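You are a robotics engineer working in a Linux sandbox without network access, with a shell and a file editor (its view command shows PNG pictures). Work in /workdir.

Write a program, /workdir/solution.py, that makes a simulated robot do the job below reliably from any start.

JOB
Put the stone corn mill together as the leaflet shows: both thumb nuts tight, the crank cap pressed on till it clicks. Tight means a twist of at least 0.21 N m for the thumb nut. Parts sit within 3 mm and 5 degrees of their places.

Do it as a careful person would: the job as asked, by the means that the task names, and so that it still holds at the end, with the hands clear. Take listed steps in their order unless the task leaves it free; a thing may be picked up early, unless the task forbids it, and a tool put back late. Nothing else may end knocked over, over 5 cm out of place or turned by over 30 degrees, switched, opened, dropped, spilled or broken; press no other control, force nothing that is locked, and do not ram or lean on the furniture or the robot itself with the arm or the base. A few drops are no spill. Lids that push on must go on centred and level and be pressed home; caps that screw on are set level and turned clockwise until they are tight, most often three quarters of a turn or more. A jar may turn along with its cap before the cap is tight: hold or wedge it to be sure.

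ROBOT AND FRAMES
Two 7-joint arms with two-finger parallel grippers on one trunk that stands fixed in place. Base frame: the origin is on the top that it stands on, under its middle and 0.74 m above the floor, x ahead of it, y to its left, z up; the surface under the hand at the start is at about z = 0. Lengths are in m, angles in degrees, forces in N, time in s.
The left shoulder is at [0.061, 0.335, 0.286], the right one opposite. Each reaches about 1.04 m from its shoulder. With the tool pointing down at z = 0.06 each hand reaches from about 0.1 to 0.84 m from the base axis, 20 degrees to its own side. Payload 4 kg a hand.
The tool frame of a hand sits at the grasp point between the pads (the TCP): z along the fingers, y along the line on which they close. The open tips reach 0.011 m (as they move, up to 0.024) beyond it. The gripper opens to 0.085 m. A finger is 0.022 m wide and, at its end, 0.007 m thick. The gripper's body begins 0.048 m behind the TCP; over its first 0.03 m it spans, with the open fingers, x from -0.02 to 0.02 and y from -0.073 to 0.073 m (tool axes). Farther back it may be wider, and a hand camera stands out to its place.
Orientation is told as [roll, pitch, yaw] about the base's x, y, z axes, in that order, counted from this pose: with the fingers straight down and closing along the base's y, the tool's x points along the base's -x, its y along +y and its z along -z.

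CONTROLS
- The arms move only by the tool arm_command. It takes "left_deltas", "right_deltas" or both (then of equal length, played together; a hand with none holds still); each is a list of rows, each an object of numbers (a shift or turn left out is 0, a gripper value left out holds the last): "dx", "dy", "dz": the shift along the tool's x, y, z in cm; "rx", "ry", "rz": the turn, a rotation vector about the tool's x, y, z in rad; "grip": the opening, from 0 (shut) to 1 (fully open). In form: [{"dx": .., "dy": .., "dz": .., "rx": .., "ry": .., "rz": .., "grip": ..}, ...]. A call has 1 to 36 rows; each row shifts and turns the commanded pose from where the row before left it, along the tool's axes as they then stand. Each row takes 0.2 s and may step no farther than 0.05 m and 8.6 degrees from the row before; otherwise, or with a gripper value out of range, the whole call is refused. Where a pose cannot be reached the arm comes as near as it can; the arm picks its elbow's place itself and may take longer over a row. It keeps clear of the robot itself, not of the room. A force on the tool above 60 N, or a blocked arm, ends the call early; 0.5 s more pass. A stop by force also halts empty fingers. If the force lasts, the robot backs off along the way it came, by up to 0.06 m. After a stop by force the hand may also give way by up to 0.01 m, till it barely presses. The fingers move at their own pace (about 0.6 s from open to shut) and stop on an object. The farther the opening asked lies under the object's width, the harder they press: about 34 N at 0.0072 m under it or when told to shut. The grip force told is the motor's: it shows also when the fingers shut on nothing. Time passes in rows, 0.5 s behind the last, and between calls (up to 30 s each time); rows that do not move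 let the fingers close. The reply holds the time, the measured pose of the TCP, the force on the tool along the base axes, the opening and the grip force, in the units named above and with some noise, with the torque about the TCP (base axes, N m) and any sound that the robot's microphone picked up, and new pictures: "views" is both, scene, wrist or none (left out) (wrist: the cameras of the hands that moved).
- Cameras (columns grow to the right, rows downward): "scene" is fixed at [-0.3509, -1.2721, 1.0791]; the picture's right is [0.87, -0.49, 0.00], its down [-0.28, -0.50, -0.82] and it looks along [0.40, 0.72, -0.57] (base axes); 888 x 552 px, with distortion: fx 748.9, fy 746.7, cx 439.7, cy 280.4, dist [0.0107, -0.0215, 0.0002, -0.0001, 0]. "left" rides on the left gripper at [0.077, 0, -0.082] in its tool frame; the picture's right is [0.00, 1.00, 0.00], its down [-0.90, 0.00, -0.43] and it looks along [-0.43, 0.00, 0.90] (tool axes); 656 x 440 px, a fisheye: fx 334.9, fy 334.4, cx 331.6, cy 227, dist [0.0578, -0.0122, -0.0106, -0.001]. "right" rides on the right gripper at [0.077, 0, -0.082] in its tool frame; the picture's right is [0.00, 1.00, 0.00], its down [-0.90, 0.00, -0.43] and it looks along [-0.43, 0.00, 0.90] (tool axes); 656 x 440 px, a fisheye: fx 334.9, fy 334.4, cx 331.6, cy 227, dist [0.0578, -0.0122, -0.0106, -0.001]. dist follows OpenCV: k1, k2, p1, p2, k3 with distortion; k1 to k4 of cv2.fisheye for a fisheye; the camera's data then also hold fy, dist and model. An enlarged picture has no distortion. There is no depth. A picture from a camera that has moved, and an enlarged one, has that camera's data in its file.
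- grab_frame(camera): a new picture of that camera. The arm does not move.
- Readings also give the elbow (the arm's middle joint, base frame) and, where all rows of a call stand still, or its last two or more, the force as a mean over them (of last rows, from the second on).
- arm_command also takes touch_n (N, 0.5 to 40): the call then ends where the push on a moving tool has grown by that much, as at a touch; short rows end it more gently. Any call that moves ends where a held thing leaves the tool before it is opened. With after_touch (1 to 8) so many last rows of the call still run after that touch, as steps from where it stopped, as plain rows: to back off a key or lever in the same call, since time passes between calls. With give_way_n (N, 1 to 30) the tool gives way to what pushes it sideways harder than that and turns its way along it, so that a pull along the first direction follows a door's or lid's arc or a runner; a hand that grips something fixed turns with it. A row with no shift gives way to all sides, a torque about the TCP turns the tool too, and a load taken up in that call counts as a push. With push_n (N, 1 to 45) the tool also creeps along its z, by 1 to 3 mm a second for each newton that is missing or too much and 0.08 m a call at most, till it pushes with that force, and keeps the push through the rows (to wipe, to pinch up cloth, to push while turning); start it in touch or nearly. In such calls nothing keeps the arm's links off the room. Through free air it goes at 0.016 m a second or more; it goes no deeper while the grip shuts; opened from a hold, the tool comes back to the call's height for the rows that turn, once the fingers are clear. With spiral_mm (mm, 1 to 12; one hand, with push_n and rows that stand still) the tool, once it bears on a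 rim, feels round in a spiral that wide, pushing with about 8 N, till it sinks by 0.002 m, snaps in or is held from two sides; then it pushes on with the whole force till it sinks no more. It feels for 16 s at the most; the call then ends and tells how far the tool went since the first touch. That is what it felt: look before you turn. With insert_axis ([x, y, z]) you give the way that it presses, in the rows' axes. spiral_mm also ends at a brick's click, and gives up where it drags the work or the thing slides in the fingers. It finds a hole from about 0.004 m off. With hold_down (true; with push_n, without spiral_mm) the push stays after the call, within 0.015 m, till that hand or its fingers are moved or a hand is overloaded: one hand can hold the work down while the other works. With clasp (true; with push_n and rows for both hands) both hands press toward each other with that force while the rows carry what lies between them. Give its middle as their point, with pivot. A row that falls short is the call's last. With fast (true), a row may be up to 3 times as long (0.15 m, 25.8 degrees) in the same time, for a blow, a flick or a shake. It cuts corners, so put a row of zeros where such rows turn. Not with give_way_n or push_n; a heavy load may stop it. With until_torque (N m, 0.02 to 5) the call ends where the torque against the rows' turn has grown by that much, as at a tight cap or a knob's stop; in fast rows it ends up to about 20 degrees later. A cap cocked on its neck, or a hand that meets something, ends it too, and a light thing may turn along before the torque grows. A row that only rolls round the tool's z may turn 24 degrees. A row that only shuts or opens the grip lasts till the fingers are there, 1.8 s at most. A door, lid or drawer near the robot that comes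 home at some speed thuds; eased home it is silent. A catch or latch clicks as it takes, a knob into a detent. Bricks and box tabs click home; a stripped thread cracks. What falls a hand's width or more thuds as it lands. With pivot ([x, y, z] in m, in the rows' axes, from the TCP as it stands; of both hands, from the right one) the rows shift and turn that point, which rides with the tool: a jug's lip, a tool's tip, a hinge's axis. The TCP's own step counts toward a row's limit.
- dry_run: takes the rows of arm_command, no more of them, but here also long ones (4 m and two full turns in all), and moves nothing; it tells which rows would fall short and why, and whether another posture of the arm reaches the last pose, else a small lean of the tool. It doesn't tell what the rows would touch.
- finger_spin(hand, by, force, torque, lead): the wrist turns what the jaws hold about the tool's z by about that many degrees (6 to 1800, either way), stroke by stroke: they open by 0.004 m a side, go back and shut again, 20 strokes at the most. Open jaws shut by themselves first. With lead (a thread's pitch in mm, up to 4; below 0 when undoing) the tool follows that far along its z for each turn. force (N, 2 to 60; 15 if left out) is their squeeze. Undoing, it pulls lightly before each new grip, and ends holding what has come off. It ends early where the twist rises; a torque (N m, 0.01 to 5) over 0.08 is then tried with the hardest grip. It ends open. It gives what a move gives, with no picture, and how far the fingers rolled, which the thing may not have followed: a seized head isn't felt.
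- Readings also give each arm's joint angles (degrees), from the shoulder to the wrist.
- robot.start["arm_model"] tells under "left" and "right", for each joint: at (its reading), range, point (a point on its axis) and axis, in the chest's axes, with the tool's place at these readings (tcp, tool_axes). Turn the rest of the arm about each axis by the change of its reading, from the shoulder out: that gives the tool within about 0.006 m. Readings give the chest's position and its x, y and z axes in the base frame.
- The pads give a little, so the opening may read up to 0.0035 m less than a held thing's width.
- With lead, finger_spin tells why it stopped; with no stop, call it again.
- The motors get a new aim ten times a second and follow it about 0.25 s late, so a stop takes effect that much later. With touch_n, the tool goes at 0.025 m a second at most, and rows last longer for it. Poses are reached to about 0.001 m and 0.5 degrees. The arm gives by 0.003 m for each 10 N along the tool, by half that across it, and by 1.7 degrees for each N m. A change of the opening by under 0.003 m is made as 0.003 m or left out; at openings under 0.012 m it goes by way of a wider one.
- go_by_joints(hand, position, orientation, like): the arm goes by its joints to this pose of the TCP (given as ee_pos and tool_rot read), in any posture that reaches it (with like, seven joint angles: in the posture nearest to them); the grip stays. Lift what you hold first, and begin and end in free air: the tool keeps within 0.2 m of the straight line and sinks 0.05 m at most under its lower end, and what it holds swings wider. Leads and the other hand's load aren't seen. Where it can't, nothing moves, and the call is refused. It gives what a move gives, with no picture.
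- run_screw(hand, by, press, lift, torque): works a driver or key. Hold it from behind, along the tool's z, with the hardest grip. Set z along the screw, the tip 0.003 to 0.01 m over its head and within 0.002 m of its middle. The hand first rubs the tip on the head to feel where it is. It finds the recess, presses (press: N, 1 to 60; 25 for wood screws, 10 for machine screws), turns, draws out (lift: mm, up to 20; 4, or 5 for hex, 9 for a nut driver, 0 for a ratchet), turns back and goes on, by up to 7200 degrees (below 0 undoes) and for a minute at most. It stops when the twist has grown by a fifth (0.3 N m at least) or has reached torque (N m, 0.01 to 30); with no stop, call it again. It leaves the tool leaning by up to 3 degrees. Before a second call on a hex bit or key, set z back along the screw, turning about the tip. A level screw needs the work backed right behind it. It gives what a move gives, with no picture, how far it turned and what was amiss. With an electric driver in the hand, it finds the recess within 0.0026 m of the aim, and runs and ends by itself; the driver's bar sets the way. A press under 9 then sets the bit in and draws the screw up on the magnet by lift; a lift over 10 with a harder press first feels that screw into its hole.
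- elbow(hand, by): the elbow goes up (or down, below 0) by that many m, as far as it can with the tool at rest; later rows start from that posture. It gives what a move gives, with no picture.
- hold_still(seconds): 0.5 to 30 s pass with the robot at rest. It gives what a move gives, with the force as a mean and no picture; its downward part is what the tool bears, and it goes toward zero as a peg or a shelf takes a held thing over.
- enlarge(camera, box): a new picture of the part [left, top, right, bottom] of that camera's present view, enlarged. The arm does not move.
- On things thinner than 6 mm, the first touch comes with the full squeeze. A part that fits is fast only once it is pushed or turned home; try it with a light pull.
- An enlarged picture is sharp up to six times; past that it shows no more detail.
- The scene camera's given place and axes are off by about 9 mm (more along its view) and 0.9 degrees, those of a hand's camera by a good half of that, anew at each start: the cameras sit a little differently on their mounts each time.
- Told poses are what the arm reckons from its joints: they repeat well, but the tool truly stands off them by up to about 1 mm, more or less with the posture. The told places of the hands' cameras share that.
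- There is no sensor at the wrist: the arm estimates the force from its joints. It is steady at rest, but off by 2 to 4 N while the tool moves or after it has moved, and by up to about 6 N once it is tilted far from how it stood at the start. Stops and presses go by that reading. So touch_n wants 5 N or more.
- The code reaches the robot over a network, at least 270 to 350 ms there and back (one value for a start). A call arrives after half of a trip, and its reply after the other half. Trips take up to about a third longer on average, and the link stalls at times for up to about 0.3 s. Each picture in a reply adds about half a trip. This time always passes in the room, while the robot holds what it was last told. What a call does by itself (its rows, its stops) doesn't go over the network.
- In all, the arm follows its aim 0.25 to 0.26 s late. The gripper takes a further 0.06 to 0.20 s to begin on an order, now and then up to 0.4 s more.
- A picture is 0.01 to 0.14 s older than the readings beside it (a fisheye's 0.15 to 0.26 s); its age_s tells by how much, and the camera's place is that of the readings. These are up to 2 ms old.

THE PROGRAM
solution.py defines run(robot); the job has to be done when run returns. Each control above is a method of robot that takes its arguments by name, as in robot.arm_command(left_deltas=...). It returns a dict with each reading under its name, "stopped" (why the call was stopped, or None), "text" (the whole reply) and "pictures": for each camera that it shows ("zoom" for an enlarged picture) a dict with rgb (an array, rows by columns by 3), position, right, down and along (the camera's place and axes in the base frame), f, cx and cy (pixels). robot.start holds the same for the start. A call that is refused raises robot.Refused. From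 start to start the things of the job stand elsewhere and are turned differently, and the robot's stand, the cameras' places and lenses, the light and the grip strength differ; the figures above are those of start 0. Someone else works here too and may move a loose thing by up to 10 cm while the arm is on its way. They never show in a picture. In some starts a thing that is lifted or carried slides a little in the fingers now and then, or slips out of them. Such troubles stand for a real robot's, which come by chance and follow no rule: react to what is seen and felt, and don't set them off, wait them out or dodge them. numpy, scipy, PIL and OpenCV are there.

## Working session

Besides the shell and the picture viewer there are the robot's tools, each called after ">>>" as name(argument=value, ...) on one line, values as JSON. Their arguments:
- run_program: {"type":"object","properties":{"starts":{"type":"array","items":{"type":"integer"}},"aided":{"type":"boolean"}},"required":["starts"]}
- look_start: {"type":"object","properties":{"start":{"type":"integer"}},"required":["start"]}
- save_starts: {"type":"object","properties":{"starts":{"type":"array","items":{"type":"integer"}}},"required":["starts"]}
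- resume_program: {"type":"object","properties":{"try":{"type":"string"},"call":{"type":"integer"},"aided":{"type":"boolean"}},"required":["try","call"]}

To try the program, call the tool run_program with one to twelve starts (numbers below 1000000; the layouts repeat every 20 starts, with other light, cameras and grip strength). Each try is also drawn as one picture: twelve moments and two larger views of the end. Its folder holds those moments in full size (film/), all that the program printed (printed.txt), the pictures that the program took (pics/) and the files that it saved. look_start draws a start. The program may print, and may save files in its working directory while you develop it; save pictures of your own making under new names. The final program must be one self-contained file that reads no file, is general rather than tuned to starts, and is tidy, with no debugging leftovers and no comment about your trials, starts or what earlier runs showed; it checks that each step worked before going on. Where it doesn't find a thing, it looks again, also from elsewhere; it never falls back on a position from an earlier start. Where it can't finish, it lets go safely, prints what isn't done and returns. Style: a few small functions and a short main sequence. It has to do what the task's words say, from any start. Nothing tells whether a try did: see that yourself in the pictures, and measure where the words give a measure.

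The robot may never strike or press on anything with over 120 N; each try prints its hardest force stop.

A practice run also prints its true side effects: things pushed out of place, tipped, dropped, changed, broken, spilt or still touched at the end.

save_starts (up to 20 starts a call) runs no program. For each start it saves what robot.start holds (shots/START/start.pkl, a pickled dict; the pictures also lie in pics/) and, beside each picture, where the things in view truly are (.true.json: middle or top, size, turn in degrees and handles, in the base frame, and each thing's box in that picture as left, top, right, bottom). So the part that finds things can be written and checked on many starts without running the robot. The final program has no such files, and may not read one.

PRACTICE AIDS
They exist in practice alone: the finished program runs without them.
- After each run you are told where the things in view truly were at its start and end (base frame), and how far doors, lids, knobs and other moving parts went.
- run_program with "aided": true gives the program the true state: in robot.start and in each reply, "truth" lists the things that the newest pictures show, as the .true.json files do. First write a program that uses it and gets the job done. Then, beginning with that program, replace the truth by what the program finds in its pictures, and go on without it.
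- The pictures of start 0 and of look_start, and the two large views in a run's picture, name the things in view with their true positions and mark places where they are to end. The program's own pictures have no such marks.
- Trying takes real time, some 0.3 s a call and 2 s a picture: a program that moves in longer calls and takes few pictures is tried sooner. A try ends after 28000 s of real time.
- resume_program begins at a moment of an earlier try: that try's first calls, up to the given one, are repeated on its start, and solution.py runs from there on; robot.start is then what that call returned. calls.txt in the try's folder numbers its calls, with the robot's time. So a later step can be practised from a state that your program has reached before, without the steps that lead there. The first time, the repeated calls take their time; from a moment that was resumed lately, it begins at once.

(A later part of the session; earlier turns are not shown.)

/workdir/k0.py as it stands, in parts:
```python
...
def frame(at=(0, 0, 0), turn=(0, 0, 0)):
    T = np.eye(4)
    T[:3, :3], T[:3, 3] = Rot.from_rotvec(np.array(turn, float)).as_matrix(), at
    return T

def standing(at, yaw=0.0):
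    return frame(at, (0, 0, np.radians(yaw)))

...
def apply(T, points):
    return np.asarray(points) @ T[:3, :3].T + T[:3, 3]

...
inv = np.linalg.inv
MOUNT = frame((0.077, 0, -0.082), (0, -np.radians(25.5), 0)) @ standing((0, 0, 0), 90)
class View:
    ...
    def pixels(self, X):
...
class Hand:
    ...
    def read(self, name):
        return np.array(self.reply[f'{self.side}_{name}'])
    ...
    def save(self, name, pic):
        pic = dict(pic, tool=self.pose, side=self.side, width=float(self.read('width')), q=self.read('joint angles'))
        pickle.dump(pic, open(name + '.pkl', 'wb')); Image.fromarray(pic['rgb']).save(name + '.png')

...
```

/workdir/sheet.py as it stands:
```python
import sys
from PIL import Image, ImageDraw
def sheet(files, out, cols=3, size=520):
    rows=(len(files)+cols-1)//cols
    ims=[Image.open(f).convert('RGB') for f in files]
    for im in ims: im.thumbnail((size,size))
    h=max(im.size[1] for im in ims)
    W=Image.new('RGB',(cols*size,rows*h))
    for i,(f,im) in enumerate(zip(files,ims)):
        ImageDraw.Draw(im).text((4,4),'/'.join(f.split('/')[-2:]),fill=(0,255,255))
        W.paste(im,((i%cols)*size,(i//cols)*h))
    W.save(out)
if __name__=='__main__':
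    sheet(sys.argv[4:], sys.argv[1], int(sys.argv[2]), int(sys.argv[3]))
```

>>> run_program(starts=[0], aided=true)

```text
start 0: the program ran to its end; ended at 235 s after 106 calls; force stops 0; side effects: none; picture: runs/004_start0/film.png
truly, at the start (base frame, m): masa pan middle [0.52, 0.31, 0.027], turned -158.0 degrees; mill spindle middle [0.482, 0.125, 0.097], turned -90.0 degrees; lower millstone middle [0.277, 0.275, 0.029], turned -90.0 degrees; upper millstone middle [0.277, 0.14, 0.03], turned -90.0 degrees; feed worm middle [0.503, -0.019, 0.041], turned 131.0 degrees; spacer sleeve middle [0.376, -0.242, 0.03], turned -102.0 degrees; spacer sleeve middle [0.223, -0.338, 0.03], turned 103.0 degrees; mill hopper middle [0.462, -0.302, 0.035], turned -90.0 degrees; mill crank middle [0.332, -0.297, 0.034], turned -90.0 degrees; thumb nut middle [0.281, -0.338, 0.021], turned 169.0 degrees; thumb nut middle [0.311, -0.396, 0.021], turned 57.0 degrees; crank cap middle [0.25, -0.087, 0.02], turned -166.0 degrees; mill foot middle [0.372, -0.04, 0.078], turned -90.0 degrees; mill leaflet middle [0.663, -0.078, 0.133], turned -88.0 degrees; white parts board middle [0.372, -0.04, 0.024], turned -90.0 degrees; red salsa jar middle [0.252, -0.535, 0.036], turned -100.0 degrees
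truly, at the end (base frame, m): masa pan middle [0.52, 0.31, 0.027], turned -158.0 degrees; mill spindle middle [0.482, 0.125, 0.097], turned -90.0 degrees; lower millstone middle [0.277, 0.275, 0.029], turned -90.0 degrees; upper millstone middle [0.277, 0.14, 0.03], turned -90.0 degrees; feed worm middle [0.503, -0.019, 0.041], turned 131.0 degrees; spacer sleeve middle [0.376, -0.242, 0.03], turned -102.0 degrees; spacer sleeve middle [0.223, -0.338, 0.03], turned 103.0 degrees; mill hopper middle [0.462, -0.302, 0.035], turned -90.0 degrees; mill crank middle [0.332, -0.297, 0.034], turned -90.0 degrees; thumb nut middle [0.281, -0.338, 0.021], turned 169.0 degrees; thumb nut middle [0.311, -0.396, 0.021], turned 57.0 degrees; crank cap middle [0.25, -0.087, 0.02], turned -166.0 degrees; mill foot middle [0.372, -0.04, 0.078], turned -90.0 degrees; white parts board middle [0.372, -0.04, 0.024], turned -90.0 degrees; mill leaflet middle [0.663, -0.078, 0.133], turned -88.0 degrees
s far along as the tool got
[212.4] right move [ 0.4914 -0.1805  0.0603] err [-0.6 -0.5  0.3] [-0.36 -0.02  0.  ] F[ 0.2  1.2 -0.2] M[-0.13  0.01  0.14] w0.0505 q[ -5.6  45.7 -39.2 102.   38.8  46.9   7. ] 
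[214.0] right grip 0.025 [ 0.4916 -0.1805  0.0604]  F[ 0.2  1.3 -0.3] M[-0.13  0.01  0.14] w0.0251 q[ -5.6  45.7 -39.2 101.9  38.8  46.9   7.1] 
[216.6] right move [ 0.4919 -0.1794  0.036 ] err [-0.1  0.6 26. ] [-0.31  0.06  0.  ] F[-0.3  0.5  1.5] M[-0.26 -0.01  0.19] w0.0251 q[ -4.1  47.9 -37.  102.6  40.6  43.9   5.5] stopped in row 8 (right hand): the force on the tool changed by as much as was asked; the commanded pose now lies on the row's line, as far along as the tool got
stopped in row 8 (right hand): the force on the tool changed by as much as was asked; the commanded pose now lies on the row's line, as far along as the tool got
[217.9] right move [ 0.4925 -0.1805  0.0602] err [ 0.5 -0.5  0.2] [ 0.4  -0.11  0.  ] F[-0.1  2.8  0.7] M[-0.43  0.12 -0.03] w0.0251 q[ -6.1  45.6 -39.2 102.2  38.3  46.1   7.8] 
[219.4] right grip 0.0 [ 0.4921 -0.1805  0.0599]  F[0.1 2.3 0.9] M[-0.34  0.13 -0.09] w0.0 q[ -6.1  45.6 -39.2 102.2  38.3  46.1   7.8] 
[222.0] right move [ 0.4928 -0.18    0.0361] err [ 0.8  0.  26.1] [0.36 0.02 0.  ] F[-0.4  2.1  0.6] M[-0.35 -0.01  0.15] w0.0 q[ -4.6  47.8 -36.9 102.8  40.1  43.2   6.4] stopped in row 9 (right hand): the force on the tool changed by as much as was asked; the commanded pose now lies on the row's line, as far along as the tool got
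stopped in row 9 (right hand): the force on the tool changed by as much as was asked; the commanded pose now lies on the row's line, as far along as the tool got
[223.3] right move [ 0.4911 -0.1804  0.0595] err [-0.9 -0.4 -0.5] [-0.32 -0.16  0.1 ] F[0.1 1.3 1.1] M[-0.28 -0.1   0.19] w0.0 q[ -5.   45.3 -38.3 102.3  38.2  46.2   7.4] 
[226.4] right move [ 0.3999 -0.15    0.2503] err [-0.1  0.   0.3] [0.1 0.1 0. ] F[-0.3  2.  -1.1] M[-0.09  0.03  0.04] w0.0 q[-16.2  25.1 -61.9 100.1  23.5  69.2  38. ] 
[228.0] right grip 0.03 [ 0.4    -0.15    0.2505]  F[-0.3  2.  -1.1] M[-0.09  0.03  0.06] w0.03 q[-16.2  25.1 -61.9 100.   23.5  69.2  38. ] 
[229.1] left move [0.4826 0.1162 0.2265] err [82.6 16.2  6.5] [   5.65  -13.34 -135.96] F[ 0.  -2.6  2.4] M[-0.11 -0.21 -0.24] w0.0851 q[ 37.   56.   13.8  44.1   1.9 117.2  21.3] 
[234.0] right move [ 0.4006 -0.1497  0.2503] err [0.6 0.3 0.3] [-0.   0.1  0. ] F[1.  1.8 1.2] M[-0.33  0.11  0.11] w0.03 q[ -1.9  18.  -38.6 100.4  12.2  65.9 -40.3]
```

```bash
cd /workdir; cut -c1-230 runs/004_start0/printed.txt
```

```text
[7.3] right joints [ 0.4002 -0.4     0.3397] err [ 0.2  0.  -0.3] [-0.1  0.3  0.2] F[ 1.3  2.7 -0.1] M[-0.33  0.31  0.04] w0.0851 q[-16.    5.5  -4.7  94.7   0.6  80.1  11.4] 
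    like [-12.   5.   0.  95.   0.  80.  12.]
[15.7] left joints [0.4001 0.3002 0.3398] err [ 0.1  0.2 -0.2] [0.1 0.  0. ] F[0.9 0.4 0.4] M[-0.08  0.05 -0.06] w0.0851 q[ 5.1  4.4  0.3 95.9  0.1 79.8 -4.9] 
    like [ 5.  4.  0. 96.  0. 80. -5.]
clock: 15.7
left_ee_pos: [0.4001, 0.3002, 0.3398]
left_tool_rot: [-0.1, 0.0, -180.0]
left_ft_force: [0.9, 0.4, 0.4]
left_moment: [-0.08, 0.05, -0.06]
left_width: 0.0851
left_grip_force: 0.0
left_joint angles: [5.1, 4.4, 0.3, 95.9, 0.1, 79.8, -4.9]
left_elbow: [0.092, 0.3321, 0.7052]
right_ee_pos: [0.4002, -0.3999, 0.3396]
right_tool_rot: [0.1, -0.3, -179.8]
right_ft_force: [1.4, 2.8, -0.1]
right_moment: [-0.34, 0.3, 0.06]
right_width: 0.0851
right_grip_force: 0.0
right_joint angles: [-16.0, 5.5, -4.8, 94.7, 0.6, 80.1, 11.4]
right_elbow: [0.097, -0.3461, 0.7048]
chest position: [-0.0001, -0.0001, 0.2859]
chest axes: [[1.0, 0.0, 0.0], [0.0, 1.0, 0.0], [0.0, 0.0, 1.0]]
[20.5] left move [ 0.3655 -0.0341  0.184 ] err [-0.7045 -1.0069  0.7676] [0.09 0.21 0.1 ] F[-1.1  0.3  3.2] M[-0.05 -0.22  0.24] w0.0851 q[ 37.3  30.8 -19.2  90.7  11.   60.5  -9.6] 
[25.8] left move [ 0.3657 -0.0457  0.1836] err [0.6069 0.0955 0.3676] [-0.29 -0.12 -0.1 ] F[-0.9  0.6  0.4] M[-0.18 -0.13 -0.01] w0.0851 q[ 52.4  29.9   2.7  90.1  -1.7  59.7 -89. ] 
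[33.4] left move [ 0.3786 -0.0334  0.1826] err [-0.3069  0.8045 -0.6324] [0.  0.  0.1] F[0.  1.9 0.9] M[-0.21  0.03  0.17] w0.0851 q[ 23.9  36.5 -40.7  88.8  25.5  64.2  69.6] 
[42.1] left move [ 0.372  -0.1178  0.2747] err [ 0.  -0.8  0.7] [-0.  -0.3 -0.2] F[ 1.5 -1.4  0.6] M[ 0.13  0.2  -0.05] w0.0851 q[  62.7   34.    14.4   65.8   -7.9   81.  -139.2] 
[49.3] left move [ 0.4007 -0.0746  0.1761] err [-0.6106  0.331   0.9778] [0.09 0.2  0.14] F[ 1.6 -1.8  1.5] M[-0.09  0.2   0.1 ] w0.0851 q[ 44.9  57.8 -15.   43.9  10.3 104.6  -5.6] 
[54.2] left move [ 0.3597 -0.1117  0.2341] err [0.3763 0.191  0.2924] [-0.02 -0.1   0.3 ] F[-0.2  0.   1.7] M[ 0.02 -0.04 -0.15] w0.0851 q[ 38.9  37.3 -31.3  72.7  19.1  75.   29.8] 
[59.8] left move [0.4013 0.3003 0.3393] err [ 1.3  0.3 -0.7] [-0.1  0.2 -0.4] F[-1.1 -0.6  1.6] M[ 0.04 -0.25  0.07] w0.0851 q[ 0.8  4.8 -4.3 95.5  0.3 79.9 -4.7] 
[63.2] right move [ 0.3672 -0.046   0.1841] err [1.5755 0.3755 0.8676] [ 0.21 -0.07  0.  ] F[-0.5  1.2  0.4] M[-0.24 -0.03  0.01] w0.0851 q[ 26.4  24.3 -22.3 102.2  10.9  55.4  -8.1] 
[68.7] right move [ 0.3785 -0.047   0.1828] err [ 0.1245 -0.6245 -0.4324] [-0.07 -0.07 -0.1 ] F[-1.   1.5 -0.5] M[-0.33 -0.2   0.17] w0.0851 q[ 12.1  30.3 -43.5 100.2  24.   59.2  70.7] 
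[76.3] right move [ 0.3652 -0.0335  0.1833] err [-0.4245  0.1245  0.0676] [ 0.07 -0.07 -0.  ] F[-0.7  1.5  1.1] M[-0.22 -0.24  0.28] w0.0851 q[ 43.7  23.3  -0.4 101.5   0.2  55.1 -89.1] 
[85.0] right move [ 0.4491 -0.0335  0.2755] err [ 0.393 -0.211  1.5  ] [ 0.01 -0.1  -0.1 ] F[ 0.1  1.6 -1.4] M[-0.2   0.09  0.25] w0.0851 q[  7.1  35.9 -54.7  77.2  29.1  81.3 124.2] 
[92.2] right move [ 0.4036 -0.008   0.175 ] err [-0.6435 -0.2435 -0.1222] [-0.16  0.41  0.01] F[-0.8  1.3 -0.2] M[-0.19 -0.24  0.48] w0.0851 q[ 35.9  48.9 -16.3  63.3  10.2  94.7  -6. ] 
[97.2] right move [ 0.4443 -0.0462  0.2347] err [-0.4222  0.1624  0.8924] [ 0.18 -0.22 -0.1 ] F[ 0.3  2.2 -0.3] M[-0.33  0.04  0.08] w0.0851 q[ 32.6  26.4  -5.6  86.    2.7  67.4 -43.8] 
[102.1] right move [ 0.4003 -0.3991  0.3402] err [0.3 0.9 0.2] [-0.2 -0.1 -0. ] F[-0.3  0.7 -0.8] M[-0.33  0.    0.17] w0.0851 q[-3.7  4.9  8.8 95.3 -0.6 79.8 12.5] 
[104.6] left move [0.5005 0.3108 0.1581] err [0.5598 0.8    0.5963] [-0.1 -0.1 -0. ] F[-0.1  0.2  2.2] M[0.03 0.05 0.04] w0.0851 q[  0.3  27.3  -2.9 100.5   1.6  52.2  -3.8] 
[110.0] left move [0.5198 0.2684 0.144 ] err [-0.2    -0.5887 -0.8105] [0.2  0.09 0.23] F[ 0.  -1.2  2.4] M[-0.11 -0.05  0.03] w0.0851 q[  9.5  36.8 -16.6  92.3  31.6  64.8  49.2] 
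skip lower 0 [ 13.4902   2.3595   0.     142.3924   0.      35.2481   6.5098]
[114.6] left move [0.3102 0.248  0.1349] err [0.1828 0.7047 0.3476] [ 0.06 -0.05 -0.16] F[1.4 0.1 3. ] M[-0.33 -0.11  0.3 ] w0.0851 q[ 19.2  35.  -11.  106.8  12.5  74.1   2.6] 
[118.8] left move [0.2529 0.1476 0.1413] err [-0.3857 -1.0313  0.1148] [-0.03 -0.09  0.1 ] F[0.5 0.3 1.9] M[-0.21 -0.01  0.01] w0.0851 q[ 28.   11.  -17.4 131.9   5.4  37.6 -29.5] 
[123.8] left move [0.3149 0.1615 0.1351] err [ 0.5735 -0.0505 -0.4524] [-0.03  0.21 -0.26] F[-1.7 -0.6  2.5] M[ 0.18 -0.39  0.22] w0.0851 q[  7.4  33.1  -5.  110.  -21.9  66.  -27.8] 
[129.6] left move [0.4771 0.134  0.2252] err [-0.2095  0.8757  0.1908] [ 0.05 -0.09  0.1 ] F[-0.5  0.3  0.4] M[-0.15 -0.19 -0.05] w0.0851 q[ 10.8  26.6 -21.3  89.7  10.4  65.7  25.6] 
[133.6] left move [0.4814 0.1093 0.2083] err [-0.6    -0.5109  0.4544] [0.1 0.  0.1] F[-0.2 -1.7  2.4] M[-0.23  0.06  0.14] w0.0851 q[ 37.   48.4 -16.2  66.4  36.1 100.2  34. ] 
[137.1] left move [0.4815 0.117  0.2196] err [ -0.5    -23.1891  11.7544] [   0.     -0.27 -136.44] F[ 0.3 -1.8  2.3] M[-0.27 -0.16 -0.05] w0.0851 q[ 37.   57.2  13.9  43.7   1.8 117.7  21.5] 
[139.7] left move [0.4827 0.1164 0.2243] err [  82.7 -183.6 -115.7] [ 15.91  36.87 -44.58] F[ 0.3 -2.4  2.6] M[-0.19 -0.2  -0.06] w0.0851 q[ 37.   56.6  13.9  43.6   1.9 117.6  21.4] 
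[142.2] right move [ 0.4476 -0.3014  0.185 ] err [0.4834 0.6    0.1778] [ 0.1  0.1 -0. ] F[-1.5  1.4  0.9] M[-0.14 -0.2   0.12] w0.0851 q[  6.   19.    2.7 107.9  -1.2  53.1  -2.7] 
[146.2] right move [ 0.5275 -0.3267  0.1382] err [-0.3776 -0.7225  0.0183] [-0.27 -0.01  0.07] F[ 0.1  0.  -0.9] M[-0.1  -0.01  0.13] w0.0851 q[ -2.6  56.1   6.   58.1 -12.  100.4 -11. ] 
[150.5] right move [ 0.3071 -0.2969  0.1456] err [0.3362 0.1    0.4148] [0.3 0.  0. ] F[0.7 1.6 0. ] M[-0.27  0.2   0.29] w0.0851 q[  7.3   7.6   0.4 134.5  -0.5  37.9  -6.5] 
[154.8] right move [ 0.382  -0.3156  0.1259] err [-0.4826 -0.2258  0.1898] [ 0.01 -0.22  0.24] F[-1.   1.2  0.3] M[-0.03 -0.11  0.16] w0.0851 q[ -1.9  40.2   5.6  96.  -11.   78.4  -6.9] 
skip nut 0 [ -2.4367   8.8322   0.     148.0265   0.      23.1413   2.4367]
[159.2] right move [ 0.2984 -0.3668  0.0753] err [0.7424 0.0518 0.0021] [-0.15  0.27 -0.24] F[-0.6  0.1 -0.1] M[-0.28 -0.12  0.18] w0.0851 q[-21.8  41.6  14.3 116.7 -27.5  64.4  -3.2] 
[165.0] right move [ 0.3422 -0.242   0.1133] err [-0.7992  0.      1.0926] [-0.1 -0.1  0.1] F[0.8 1.9 0.6] M[-0.37  0.24  0.08] w0.0851 q[ 14.6  17.5  -3.3 129.8   2.1  32.6 -19.4] 
[170.7] right move [ 0.3907 -0.2669  0.0867] err [ 0.472  -0.2563 -0.2949] [ 0.17  0.1  -0.1 ] F[-0.4 -0.7  0.2] M[-0.1  -0.14 -0.01] w0.0851 q[ -6.9  39.7   8.1 109.8 -33.9  62.3 -21.3] 
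[178.7] right move [ 0.2498 -0.1205  0.1018] err [-0.2    -0.4992 -0.4074] [ 0.2 -0.1 -0. ] F[-0.8  2.1  1. ] M[-0.12  0.01  0.26] w0.0851 q[ 30.6  19.6 -20.9 132.5  13.9  29.7  27.5] 
[184.1] right move [ 0.2346 -0.0781  0.0803] err [ 0.2982 -0.1634 -0.7704] [-0.18 -0.13  0.16] F[-0.1  2.1  0. ] M[-0.36  0.11  0.13] w0.0851 q[ 57.7  33.2 -28.8 128.   54.6  49.4  20. ] 
[189.4] right move [ 0.4304 -0.0594  0.2199] err [-72.6     -7.3992  96.6926] [-6.75 -0.97 16.28] F[0.1 1.2 0. ] M[-0.15  0.16  0.19] w0.0851 q[  7.1  38.3 -56.9  87.5  37.3  77.7  36.6] 
[191.5] right move [ 0.4301 -0.0592  0.22  ] err [ -72.9    -103.2971  102.0051] [28.02  3.94 16.1 ] F[0.1 1.2 0. ] M[-0.13  0.16  0.19] w0.0851 q[  7.2  38.2 -56.9  87.6  37.3  77.7  36.6] 
[195.9] right move [ 0.491  -0.1807  0.0603] err [-1.  -0.7  0.3] [ 0.05  0.09 -0.1 ] F[1.  0.4 0. ] M[-0.07  0.14  0.1 ] w0.0851 q[ -6.7  46.1 -40.6 102.1  39.6  47.2   6.4] 
[197.1] right move [ 0.4925 -0.1804  0.0605] err [ 0.5 -0.4  0.5] [ 0.05  0.09 -0.1 ] F[1.5 0.7 0.4] M[-0.16  0.23  0.  ] w0.0851 q[ -6.7  46.2 -40.6 101.9  39.6  47.3   6.5] 
[198.4] right move [ 0.4915 -0.1798  0.0594] err [-0.5  0.2 -0.6] [ 0.05  0.09 -0.1 ] F[1.1 1.1 1. ] M[-0.17  0.15  0.05] w0.0851 q[ -6.5  46.2 -40.5 102.   39.7  47.    6.3] 
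[199.7] right move [ 0.4926 -0.1806  0.0602] err [ 0.6 -0.6  0.2] [-0.2  -0.35 -0.1 ] F[ 0.1  1.7 -0.6] M[-0.29  0.04  0.2 ] w0.0851 q[ -6.3  45.9 -40.3 102.2  40.   46.9   6. ] 
[201.0] right move [ 0.492  -0.1789  0.0602] err [0.  1.1 0.2] [0.05 0.09 0.4 ] F[-0.8  1.5 -0.5] M[-0.19 -0.01  0.18] w0.0851 q[ -6.5  46.2 -40.7 101.8  39.7  47.3   6.8] 
[202.2] right grip 0.085 [ 0.492  -0.179   0.0603]  F[-0.8  1.6 -0.5] M[-0.19 -0.02  0.18] w0.0851 q[ -6.5  46.2 -40.7 101.8  39.7  47.3   6.8] 
[205.5] right move [ 0.4918 -0.18    0.023 ] err [-0.2  0.  13. ] [ 0.   0.  -0.1] F[-2.1  2.6  2. ] M[-0.32 -0.2   0.03] w0.0851 q[ -4.4  49.5 -36.9 103.1  42.7  42.3   4. ] stopped in row 12 (right hand): the force on the tool c
stopped in row 12 (right hand): the force on the tool changed by as much as was asked; the commanded pose now lies on the row's line, as far along as the tool got
[206.7] right move [ 0.4913 -0.1804  0.0602] err [-0.7 -0.4  0.2] [0.05 0.09 0.  ] F[-0.8  1.8 -0.1] M[-0.12 -0.19 -0.01] w0.0851 q[ -6.3  45.9 -39.9 102.1  39.1  46.8   6.9] 
[208.4] right grip 0.05 [ 0.4913 -0.1803  0.0594]  F[-0.8  1.7  0.1] M[-0.09 -0.16  0.03] w0.0505 q[ -6.2  46.  -39.9 102.1  39.1  46.8   6.9] 
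[211.1] right move [ 0.4917 -0.1799  0.033 ] err [-0.3  0.1 23. ] [ 0.05  0.09 -0.1 ] F[-0.7  1.6  1.5] M[-0.34  0.09  0.04] w0.0502 q[ -4.6  48.4 -37.3 102.9  41.2  43.4   5.2] stopped in row 9 (right hand): the force on the tool
stopped in row 9 (right hand): the force on the tool changed by as much as was asked; the commanded pose now lies on the row's line, as far along as the tool got
[212.4] right move [ 0.4914 -0.1805  0.0603] err [-0.6 -0.5  0.3] [-0.36 -0.02  0.  ] F[ 0.2  1.2 -0.2] M[-0.13  0.01  0.14] w0.0505 q[ -5.6  45.7 -39.2 102.   38.8  46.9   7. ] 
[214.0] right grip 0.025 [ 0.4916 -0.1805  0.0604]  F[ 0.2  1.3 -0.3] M[-0.13  0.01  0.14] w0.0251 q[ -5.6  45.7 -39.2 101.9  38.8  46.9   7.1] 
[216.6] right move [ 0.4919 -0.1794  0.036 ] err [-0.1  0.6 26. ] [-0.31  0.06  0.  ] F[-0.3  0.5  1.5] M[-0.26 -0.01  0.19] w0.0251 q[ -4.1  47.9 -37.  102.6  40.6  43.9   5.5] stopped in row 8 (right hand): the force on the tool
stopped in row 8 (right hand): the force on the tool changed by as much as was asked; the commanded pose now lies on the row's line, as far along as the tool got
[217.9] right move [ 0.4925 -0.1805  0.0602] err [ 0.5 -0.5  0.2] [ 0.4  -0.11  0.  ] F[-0.1  2.8  0.7] M[-0.43  0.12 -0.03] w0.0251 q[ -6.1  45.6 -39.2 102.2  38.3  46.1   7.8] 
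[219.4] right grip 0.0 [ 0.4921 -0.1805  0.0599]  F[0.1 2.3 0.9] M[-0.34  0.13 -0.09] w0.0 q[ -6.1  45.6 -39.2 102.2  38.3  46.1   7.8] 
[222.0] right move [ 0.4928 -0.18    0.0361] err [ 0.8  0.  26.1] [0.36 0.02 0.  ] F[-0.4  2.1  0.6] M[-0.35 -0.01  0.15] w0.0 q[ -4.6  47.8 -36.9 102.8  40.1  43.2   6.4] stopped in row 9 (right hand): the force on the tool chang
stopped in row 9 (right hand): the force on the tool changed by as much as was asked; the commanded pose now lies on the row's line, as far along as the tool got
[223.3] right move [ 0.4911 -0.1804  0.0595] err [-0.9 -0.4 -0.5] [-0.32 -0.16  0.1 ] F[0.1 1.3 1.1] M[-0.28 -0.1   0.19] w0.0 q[ -5.   45.3 -38.3 102.3  38.2  46.2   7.4] 
[226.4] right move [ 0.3999 -0.15    0.2503] err [-0.1  0.   0.3] [0.1 0.1 0. ] F[-0.3  2.  -1.1] M[-0.09  0.03  0.04] w0.0 q[-16.2  25.1 -61.9 100.1  23.5  69.2  38. ] 
[228.0] right grip 0.03 [ 0.4    -0.15    0.2505]  F[-0.3  2.  -1.1] M[-0.09  0.03  0.06] w0.03 q[-16.2  25.1 -61.9 100.   23.5  69.2  38. ] 
[229.1] left move [0.4826 0.1162 0.2265] err [82.6 16.2  6.5] [   5.65  -13.34 -135.96] F[ 0.  -2.6  2.4] M[-0.11 -0.21 -0.24] w0.0851 q[ 37.   56.   13.8  44.1   1.9 117.2  21.3] 
[234.0] right move [ 0.4006 -0.1497  0.2503] err [0.6 0.3 0.3] [-0.   0.1  0. ] F[1.  1.8 1.2] M[-0.33  0.11  0.11] w0.03 q[ -1.9  18.  -38.6 100.4  12.2  65.9 -40.3] 
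```

```bash
cd /workdir; R=runs/004_start0; python3 sheet.py v/a.png 4 440 $R/foot_left{0,1,3,4}.png $R/{park_left,park_right,spindle_left1,lower_left1,upper_left1,hopper_right1,nut_right1,sleeve_right1,cap_right1,crank_right1,pan_left1,spindlefull_left0}.png
```

```text
(no output)
```

View /workdir/v/a.png

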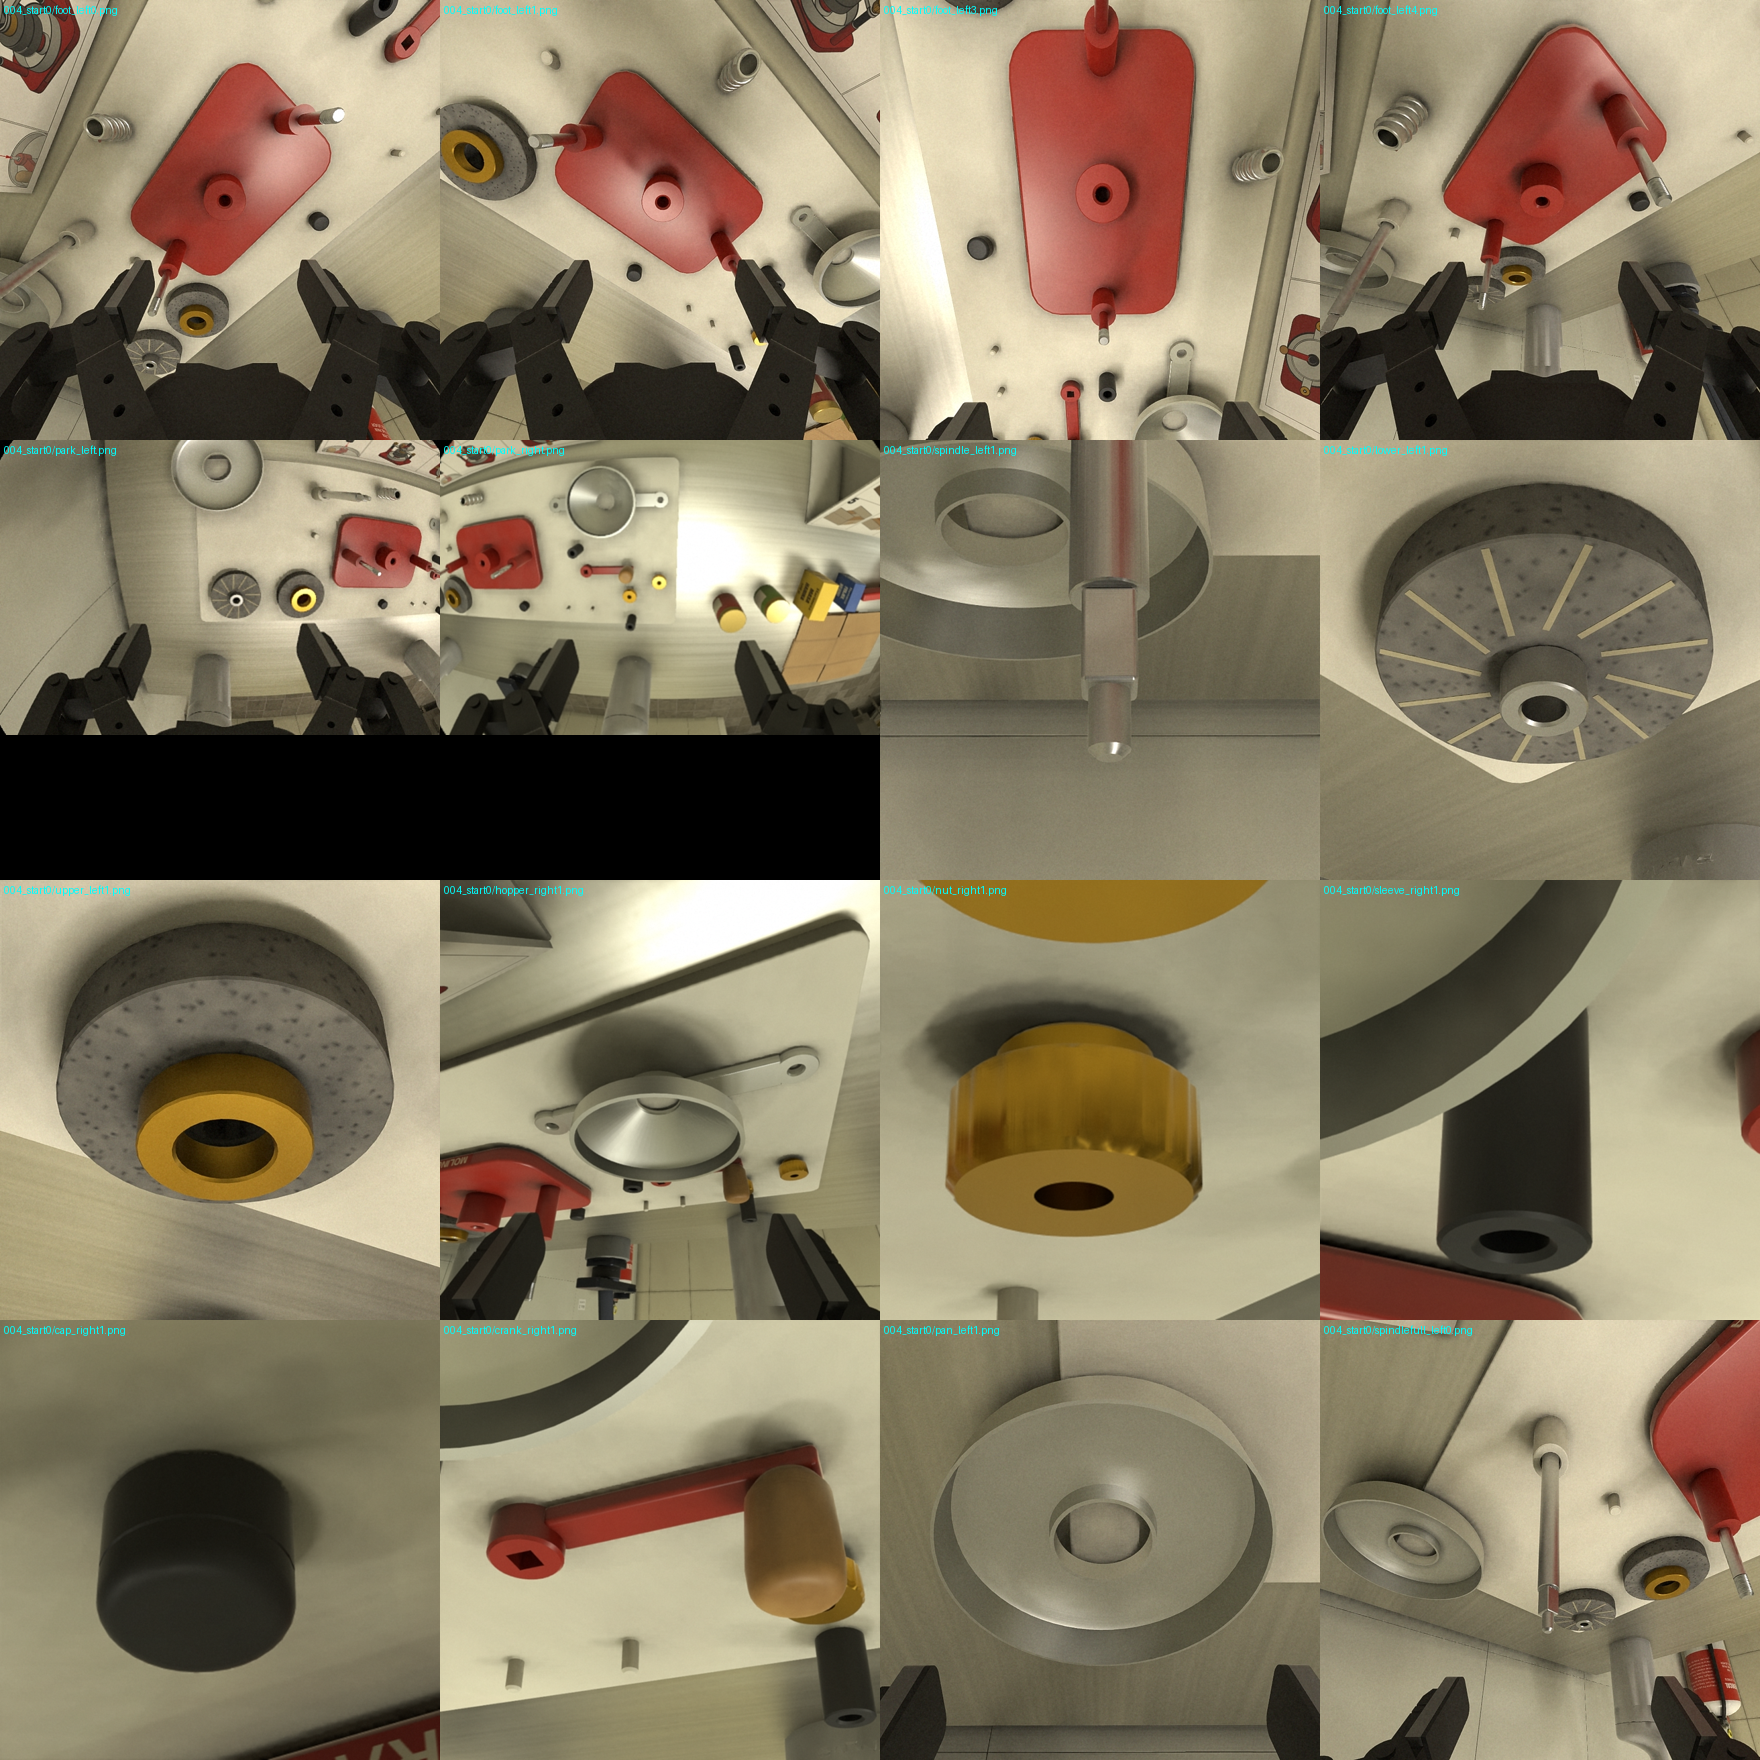

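```bash
cd /workdir; cat > v0.py <<'EOF'
exec(open('/workdir/k0.py').read())
import glob
def load(f, mode='cam'):
    pic = pickle.load(open(f,'rb')); v = View(pic); v.name=f
    if mode=='tcp': v.told = pic['tool'] @ MOUNT
    v.rgb = pic['rgb'].astype('f4'); return v
def sample(img, uv):
    sh = uv.shape[:-1]; uv = uv.reshape(-1, sh[-1], 2).astype('f4')
    return cv2.remap(img, uv[...,0], uv[...,1], cv2.INTER_LINEAR, borderMode=cv2.BORDER_REPLICATE).reshape(*sh, -1)
def snap(v, C, X, Tn, reach, off=0.0):
    Xc = apply(inv(C), X); uv = v.pixels(Xc)+off
    t = v.pixels(apply(inv(C), X+1e-4*Tn))+off - uv; t /= np.linalg.norm(t,axis=1,keepdims=True)+1e-12
    n = np.stack([-t[:,1], t[:,0]],1)
    s = np.linspace(-reach, reach, 25)
    img = cv2.GaussianBlur(v.rgb,(0,0),max(0.7,reach/12))
    prof = sum(sample(img, uv[:,None]+s[:,None]*n[:,None]+k*t[:,None]) for k in (-2,0,2))/3
    g = np.linalg.norm(prof[:,2:]-prof[:,:-2],axis=2)/(s[2]-s[0])*max(1,reach/12); s=s[1:-1]
    peak = (g[:,1:-1]>=g[:,2:])&(g[:,1:-1]>=g[:,:-2])
    k = 1+np.argmax(peak*np.sqrt(g[:,1:-1])*np.exp(-(s[1:-1]/reach)**2*1.5),1); i=np.arange(len(k))
    a,b,c = g[i,k-1],g[i,k],g[i,k+1]
    d = s[k]+np.clip(0.5*(a-c)/(a-2*b+c-1e-9),-1,1)*(s[1]-s[0])
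    h,w = v.rgb.shape[:2]
    ok = (uv[:,0]>reach)&(uv[:,0]<w-reach)&(uv[:,1]>reach)&(uv[:,1]<h-reach)&peak.any(1)
    return uv+d[:,None]*n-off, n, ok*b**2/(b**2+9), d
def circle(r,z,c=(0,0),n=72,a0=0,a1=360):
    a=np.radians(np.linspace(a0,a1,n,endpoint=False)+0.3)
    return np.stack([c[0]+r*np.cos(a),c[1]+r*np.sin(a),z+0*a],1), np.stack([-np.sin(a),np.cos(a),0*a],1)
def draw(v, C, X, name=None, col=(0,255,255), im=None):
    im = v.pic['rgb'].copy() if im is None else im
    for u in v.pixels(apply(inv(C),X)):
        if abs(u).max()<5000: cv2.circle(im,(int(u[0]*8),int(u[1]*8)),8,col,-1,cv2.LINE_AA,3)
    if name: Image.fromarray(im).save(name)
    return im
EOF
cat > cal0.py <<'EOF'
exec(open('/workdir/v0.py').read())
from scipy.optimize import least_squares
import sys
# ellipse centres of the boss: coarse from the dark hole
def model(p):
    x,y,zb,Rb,rc,zp,Rp,ys,zs,rs,yaw = p
    parts=[circle(Rb,zb,n=90),circle(rc,zb,n=60)]
    for s in (1,-1): parts+=[circle(Rp,zp,(0,s*ys),40),circle(rs,zs,(0,s*ys),16)]
    T=standing((x,y,0),yaw)
    return apply(T,np.vstack([a for a,b in parts])), np.vstack([b for a,b in parts])
side=sys.argv[1]; mode=sys.argv[2]
V=[load(f'runs/004_start0/{k}_{side}{i}.pkl',mode) for k in ('boss','foot') for i in range(6)]
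p=np.array([0.372,-0.04,0.056,0.020,0.008,0.088,0.010,0.097,0.144,0.003,0]); e=np.zeros(6)
def cam(v,e): return v.told@frame(e[:3],e[3:])
# coarse
obs=[]
for v in V[:6]:
    r=cv2.GaussianBlur(v.rgb[...,0],(0,0),12); k=np.unravel_index(np.argmin(r[150:-150,150:-150]),r[150:-150,150:-150].shape); obs.append((k[1]+150,k[0]+150))
def f(x): return np.r_[np.concatenate([v.pixels(apply(inv(cam(v,x[:6])),[p[0],p[1],x[6]]))-o for v,o in zip(V,obs)])/10, x[:3]/0.004,x[3:6]/0.008,(x[6]-0.054)/0.01]
r=least_squares(f,np.r_[e,0.054]); e=r.x[:6]; print(r.x, r.fun[:12].round(1)); p[2]=r.x[6]+0.002
for reach in (40,30,20,14,10,7,5,4,3,3):
    X,Tn=model(p); O=[snap(v,cam(v,e),X,Tn,max(3,reach*(1 if i<6 else 0.3))) for i,v in enumerate(V)]
    def f(x):
        X,_=model(x[6:]); return np.concatenate([((v.pixels(apply(inv(cam(v,x[:6])),X))-o[0])*o[1]).sum(1)*np.sqrt(o[2]) for v,o in zip(V,O)])
    r=least_squares(f,np.r_[e,p],loss='cauchy',f_scale=max(0.7,reach/5),x_scale='jac'); e,p=r.x[:6],r.x[6:]
print('cam',e[:3]*1000,np.degrees(e[3:])); print('dims',p*1000)
X,Tn=model(p)
for i,v in enumerate(V):
    o=snap(v,cam(v,e),X[:150],Tn[:150],8); sh=np.linalg.lstsq(o[1]*o[2][:,None],o[3]*o[2],rcond=None)[0]
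    print(v.name[-16:], 'shift mm',(sh*0.22/v.pic['f']*1000).round(2))
    draw(v,cam(v,e),X,f'v/c{i}.png')
np.save(f'cam0_{side}.npy',e) if mode=='cam' else None
EOF
for s in left right; do for m in tcp cam; do echo $s $m; python3 cal0.py $s $m; done; done; python3 sheet.py v/a.png 3 500 v/c{0,1,4,6,9,10}.png
```

```text
left tcp
[-0.0015  0.0058 -0.0043  0.0034 -0.0001  0.0061  0.0623] [-0.2  1.3 -0.2  0.6 -0.6  1.2  0.9 -1.2  0.3 -1.4 -0.4 -0.2]
cam [-0.946   4.9136 -6.5838] [ 0.2827 -0.0402  0.0907]
dims [372.1036 -40.5641  65.6455  21.6952   6.2047  86.7583  10.919   95.9618 145.0009   2.9748 134.4456]
0/boss_left0.pkl shift mm [0.26 0.14]
0/boss_left1.pkl shift mm [0.04 0.09]
0/boss_left2.pkl shift mm [-0.07  0.09]
0/boss_left3.pkl shift mm [-0.03  0.05]
0/boss_left4.pkl shift mm [-0.31 -0.11]
0/boss_left5.pkl shift mm [0.01 0.09]
0/foot_left0.pkl shift mm [ 0.34 -0.06]
0/foot_left1.pkl shift mm [0.04 0.15]
0/foot_left2.pkl shift mm [-0.28 -0.09]
0/foot_left3.pkl shift mm [-0.17 -0.01]
0/foot_left4.pkl shift mm [-0.44 -0.32]
0/foot_left5.pkl shift mm [-0.18  0.05]
left cam
[-0.0018  0.0061 -0.0052  0.0023 -0.001   0.0126  0.064 ] [-0.3  0.9  0.9  0.2 -1.   2.   1.7 -1.2 -0.4 -1.6 -1.1  0. ]
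cam [ 0.0484  5.211  -7.0944] [ 0.2967 -0.3135  0.3101]
dims [ 371.0713  -40.3483   65.8025   21.7172    6.2263   87.281    10.8966   95.9663  145.4484    2.9389 -141.8928]
0/boss_left0.pkl shift mm [0.11 0.06]
0/boss_left1.pkl shift mm [0.02 0.13]
0/boss_left2.pkl shift mm [-0.06  0.09]
0/boss_left3.pkl shift mm [-0.02  0.08]
0/boss_left4.pkl shift mm [0.04 0.26]
0/boss_left5.pkl shift mm [-0.    0.13]
0/foot_left0.pkl shift mm [ 0.08 -0.16]
0/foot_left1.pkl shift mm [-0.07  0.13]
0/foot_left2.pkl shift mm [-0.23  0.05]
0/foot_left3.pkl shift mm [-0.15  0.06]
0/foot_left4.pkl shift mm [-0.03  0.28]
0/foot_left5.pkl shift mm [-0.17  0.08]
right tcp
[ 0.0024  0.0021  0.0017  0.0035 -0.0012 -0.0025  0.0683] [ 0.3  0.2  1.   0.6  0.2  0.6 -0.6 -0.2 -0.5 -0.3 -0.3 -0.9]
cam [ 4.6578 -0.5666  1.2832] [ 0.2346 -0.5549 -0.3078]
dims [371.7964 -39.9716  68.298   21.5355   6.2083  89.5261  10.8536  95.9491 146.0821   3.9518  93.3229]
/boss_right0.pkl shift mm [0.09 0.3 ]
/boss_right1.pkl shift mm [0.03 0.05]
/boss_right2.pkl shift mm [-0.02  0.11]
/boss_right3.pkl shift mm [0.01 0.  ]
/boss_right4.pkl shift mm [ 0.   -0.04]
/boss_right5.pkl shift mm [0.01 0.11]
/foot_right0.pkl shift mm [-0.18  0.49]
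/foot_right1.pkl shift mm [-0.2  -0.02]
/foot_right2.pkl shift mm [-0.   -0.13]
/foot_right3.pkl shift mm [-0.11 -0.03]
/foot_right4.pkl shift mm [-0.15 -1.15]
/foot_right5.pkl shift mm [-0.06  0.1 ]
right cam
[ 0.002   0.002   0.0018  0.0032 -0.0007  0.0004  0.068 ] [ 0.1  0.3  1.2  0.2  0.   0.8 -0.2 -0.2 -0.8 -0.3 -0.4 -0.8]
cam [ 3.991  -1.0058  2.2802] [ 0.2056 -0.4326 -0.1442]
dims [371.9538 -40.3006  67.5501  21.4746   6.1916  88.6103  10.8369  95.7539 144.8523   3.9458   3.508 ]
/boss_right0.pkl shift mm [0.03 0.2 ]
/boss_right1.pkl shift mm [-0.03  0.09]
/boss_right2.pkl shift mm [0.04 0.16]
/boss_right3.pkl shift mm [ 0.02 -0.  ]
/boss_right4.pkl shift mm [ 0.02 -0.  ]
/boss_right5.pkl shift mm [0.01 0.1 ]
/foot_right0.pkl shift mm [-0.14  0.38]
/foot_right1.pkl shift mm [-0.18  0.14]
/foot_right2.pkl shift mm [ 0.06 -0.03]
/foot_right3.pkl shift mm [-0.17  0.02]
/foot_right4.pkl shift mm [-0.09 -1.17]
/foot_right5.pkl shift mm [-0.05  0.08]
```

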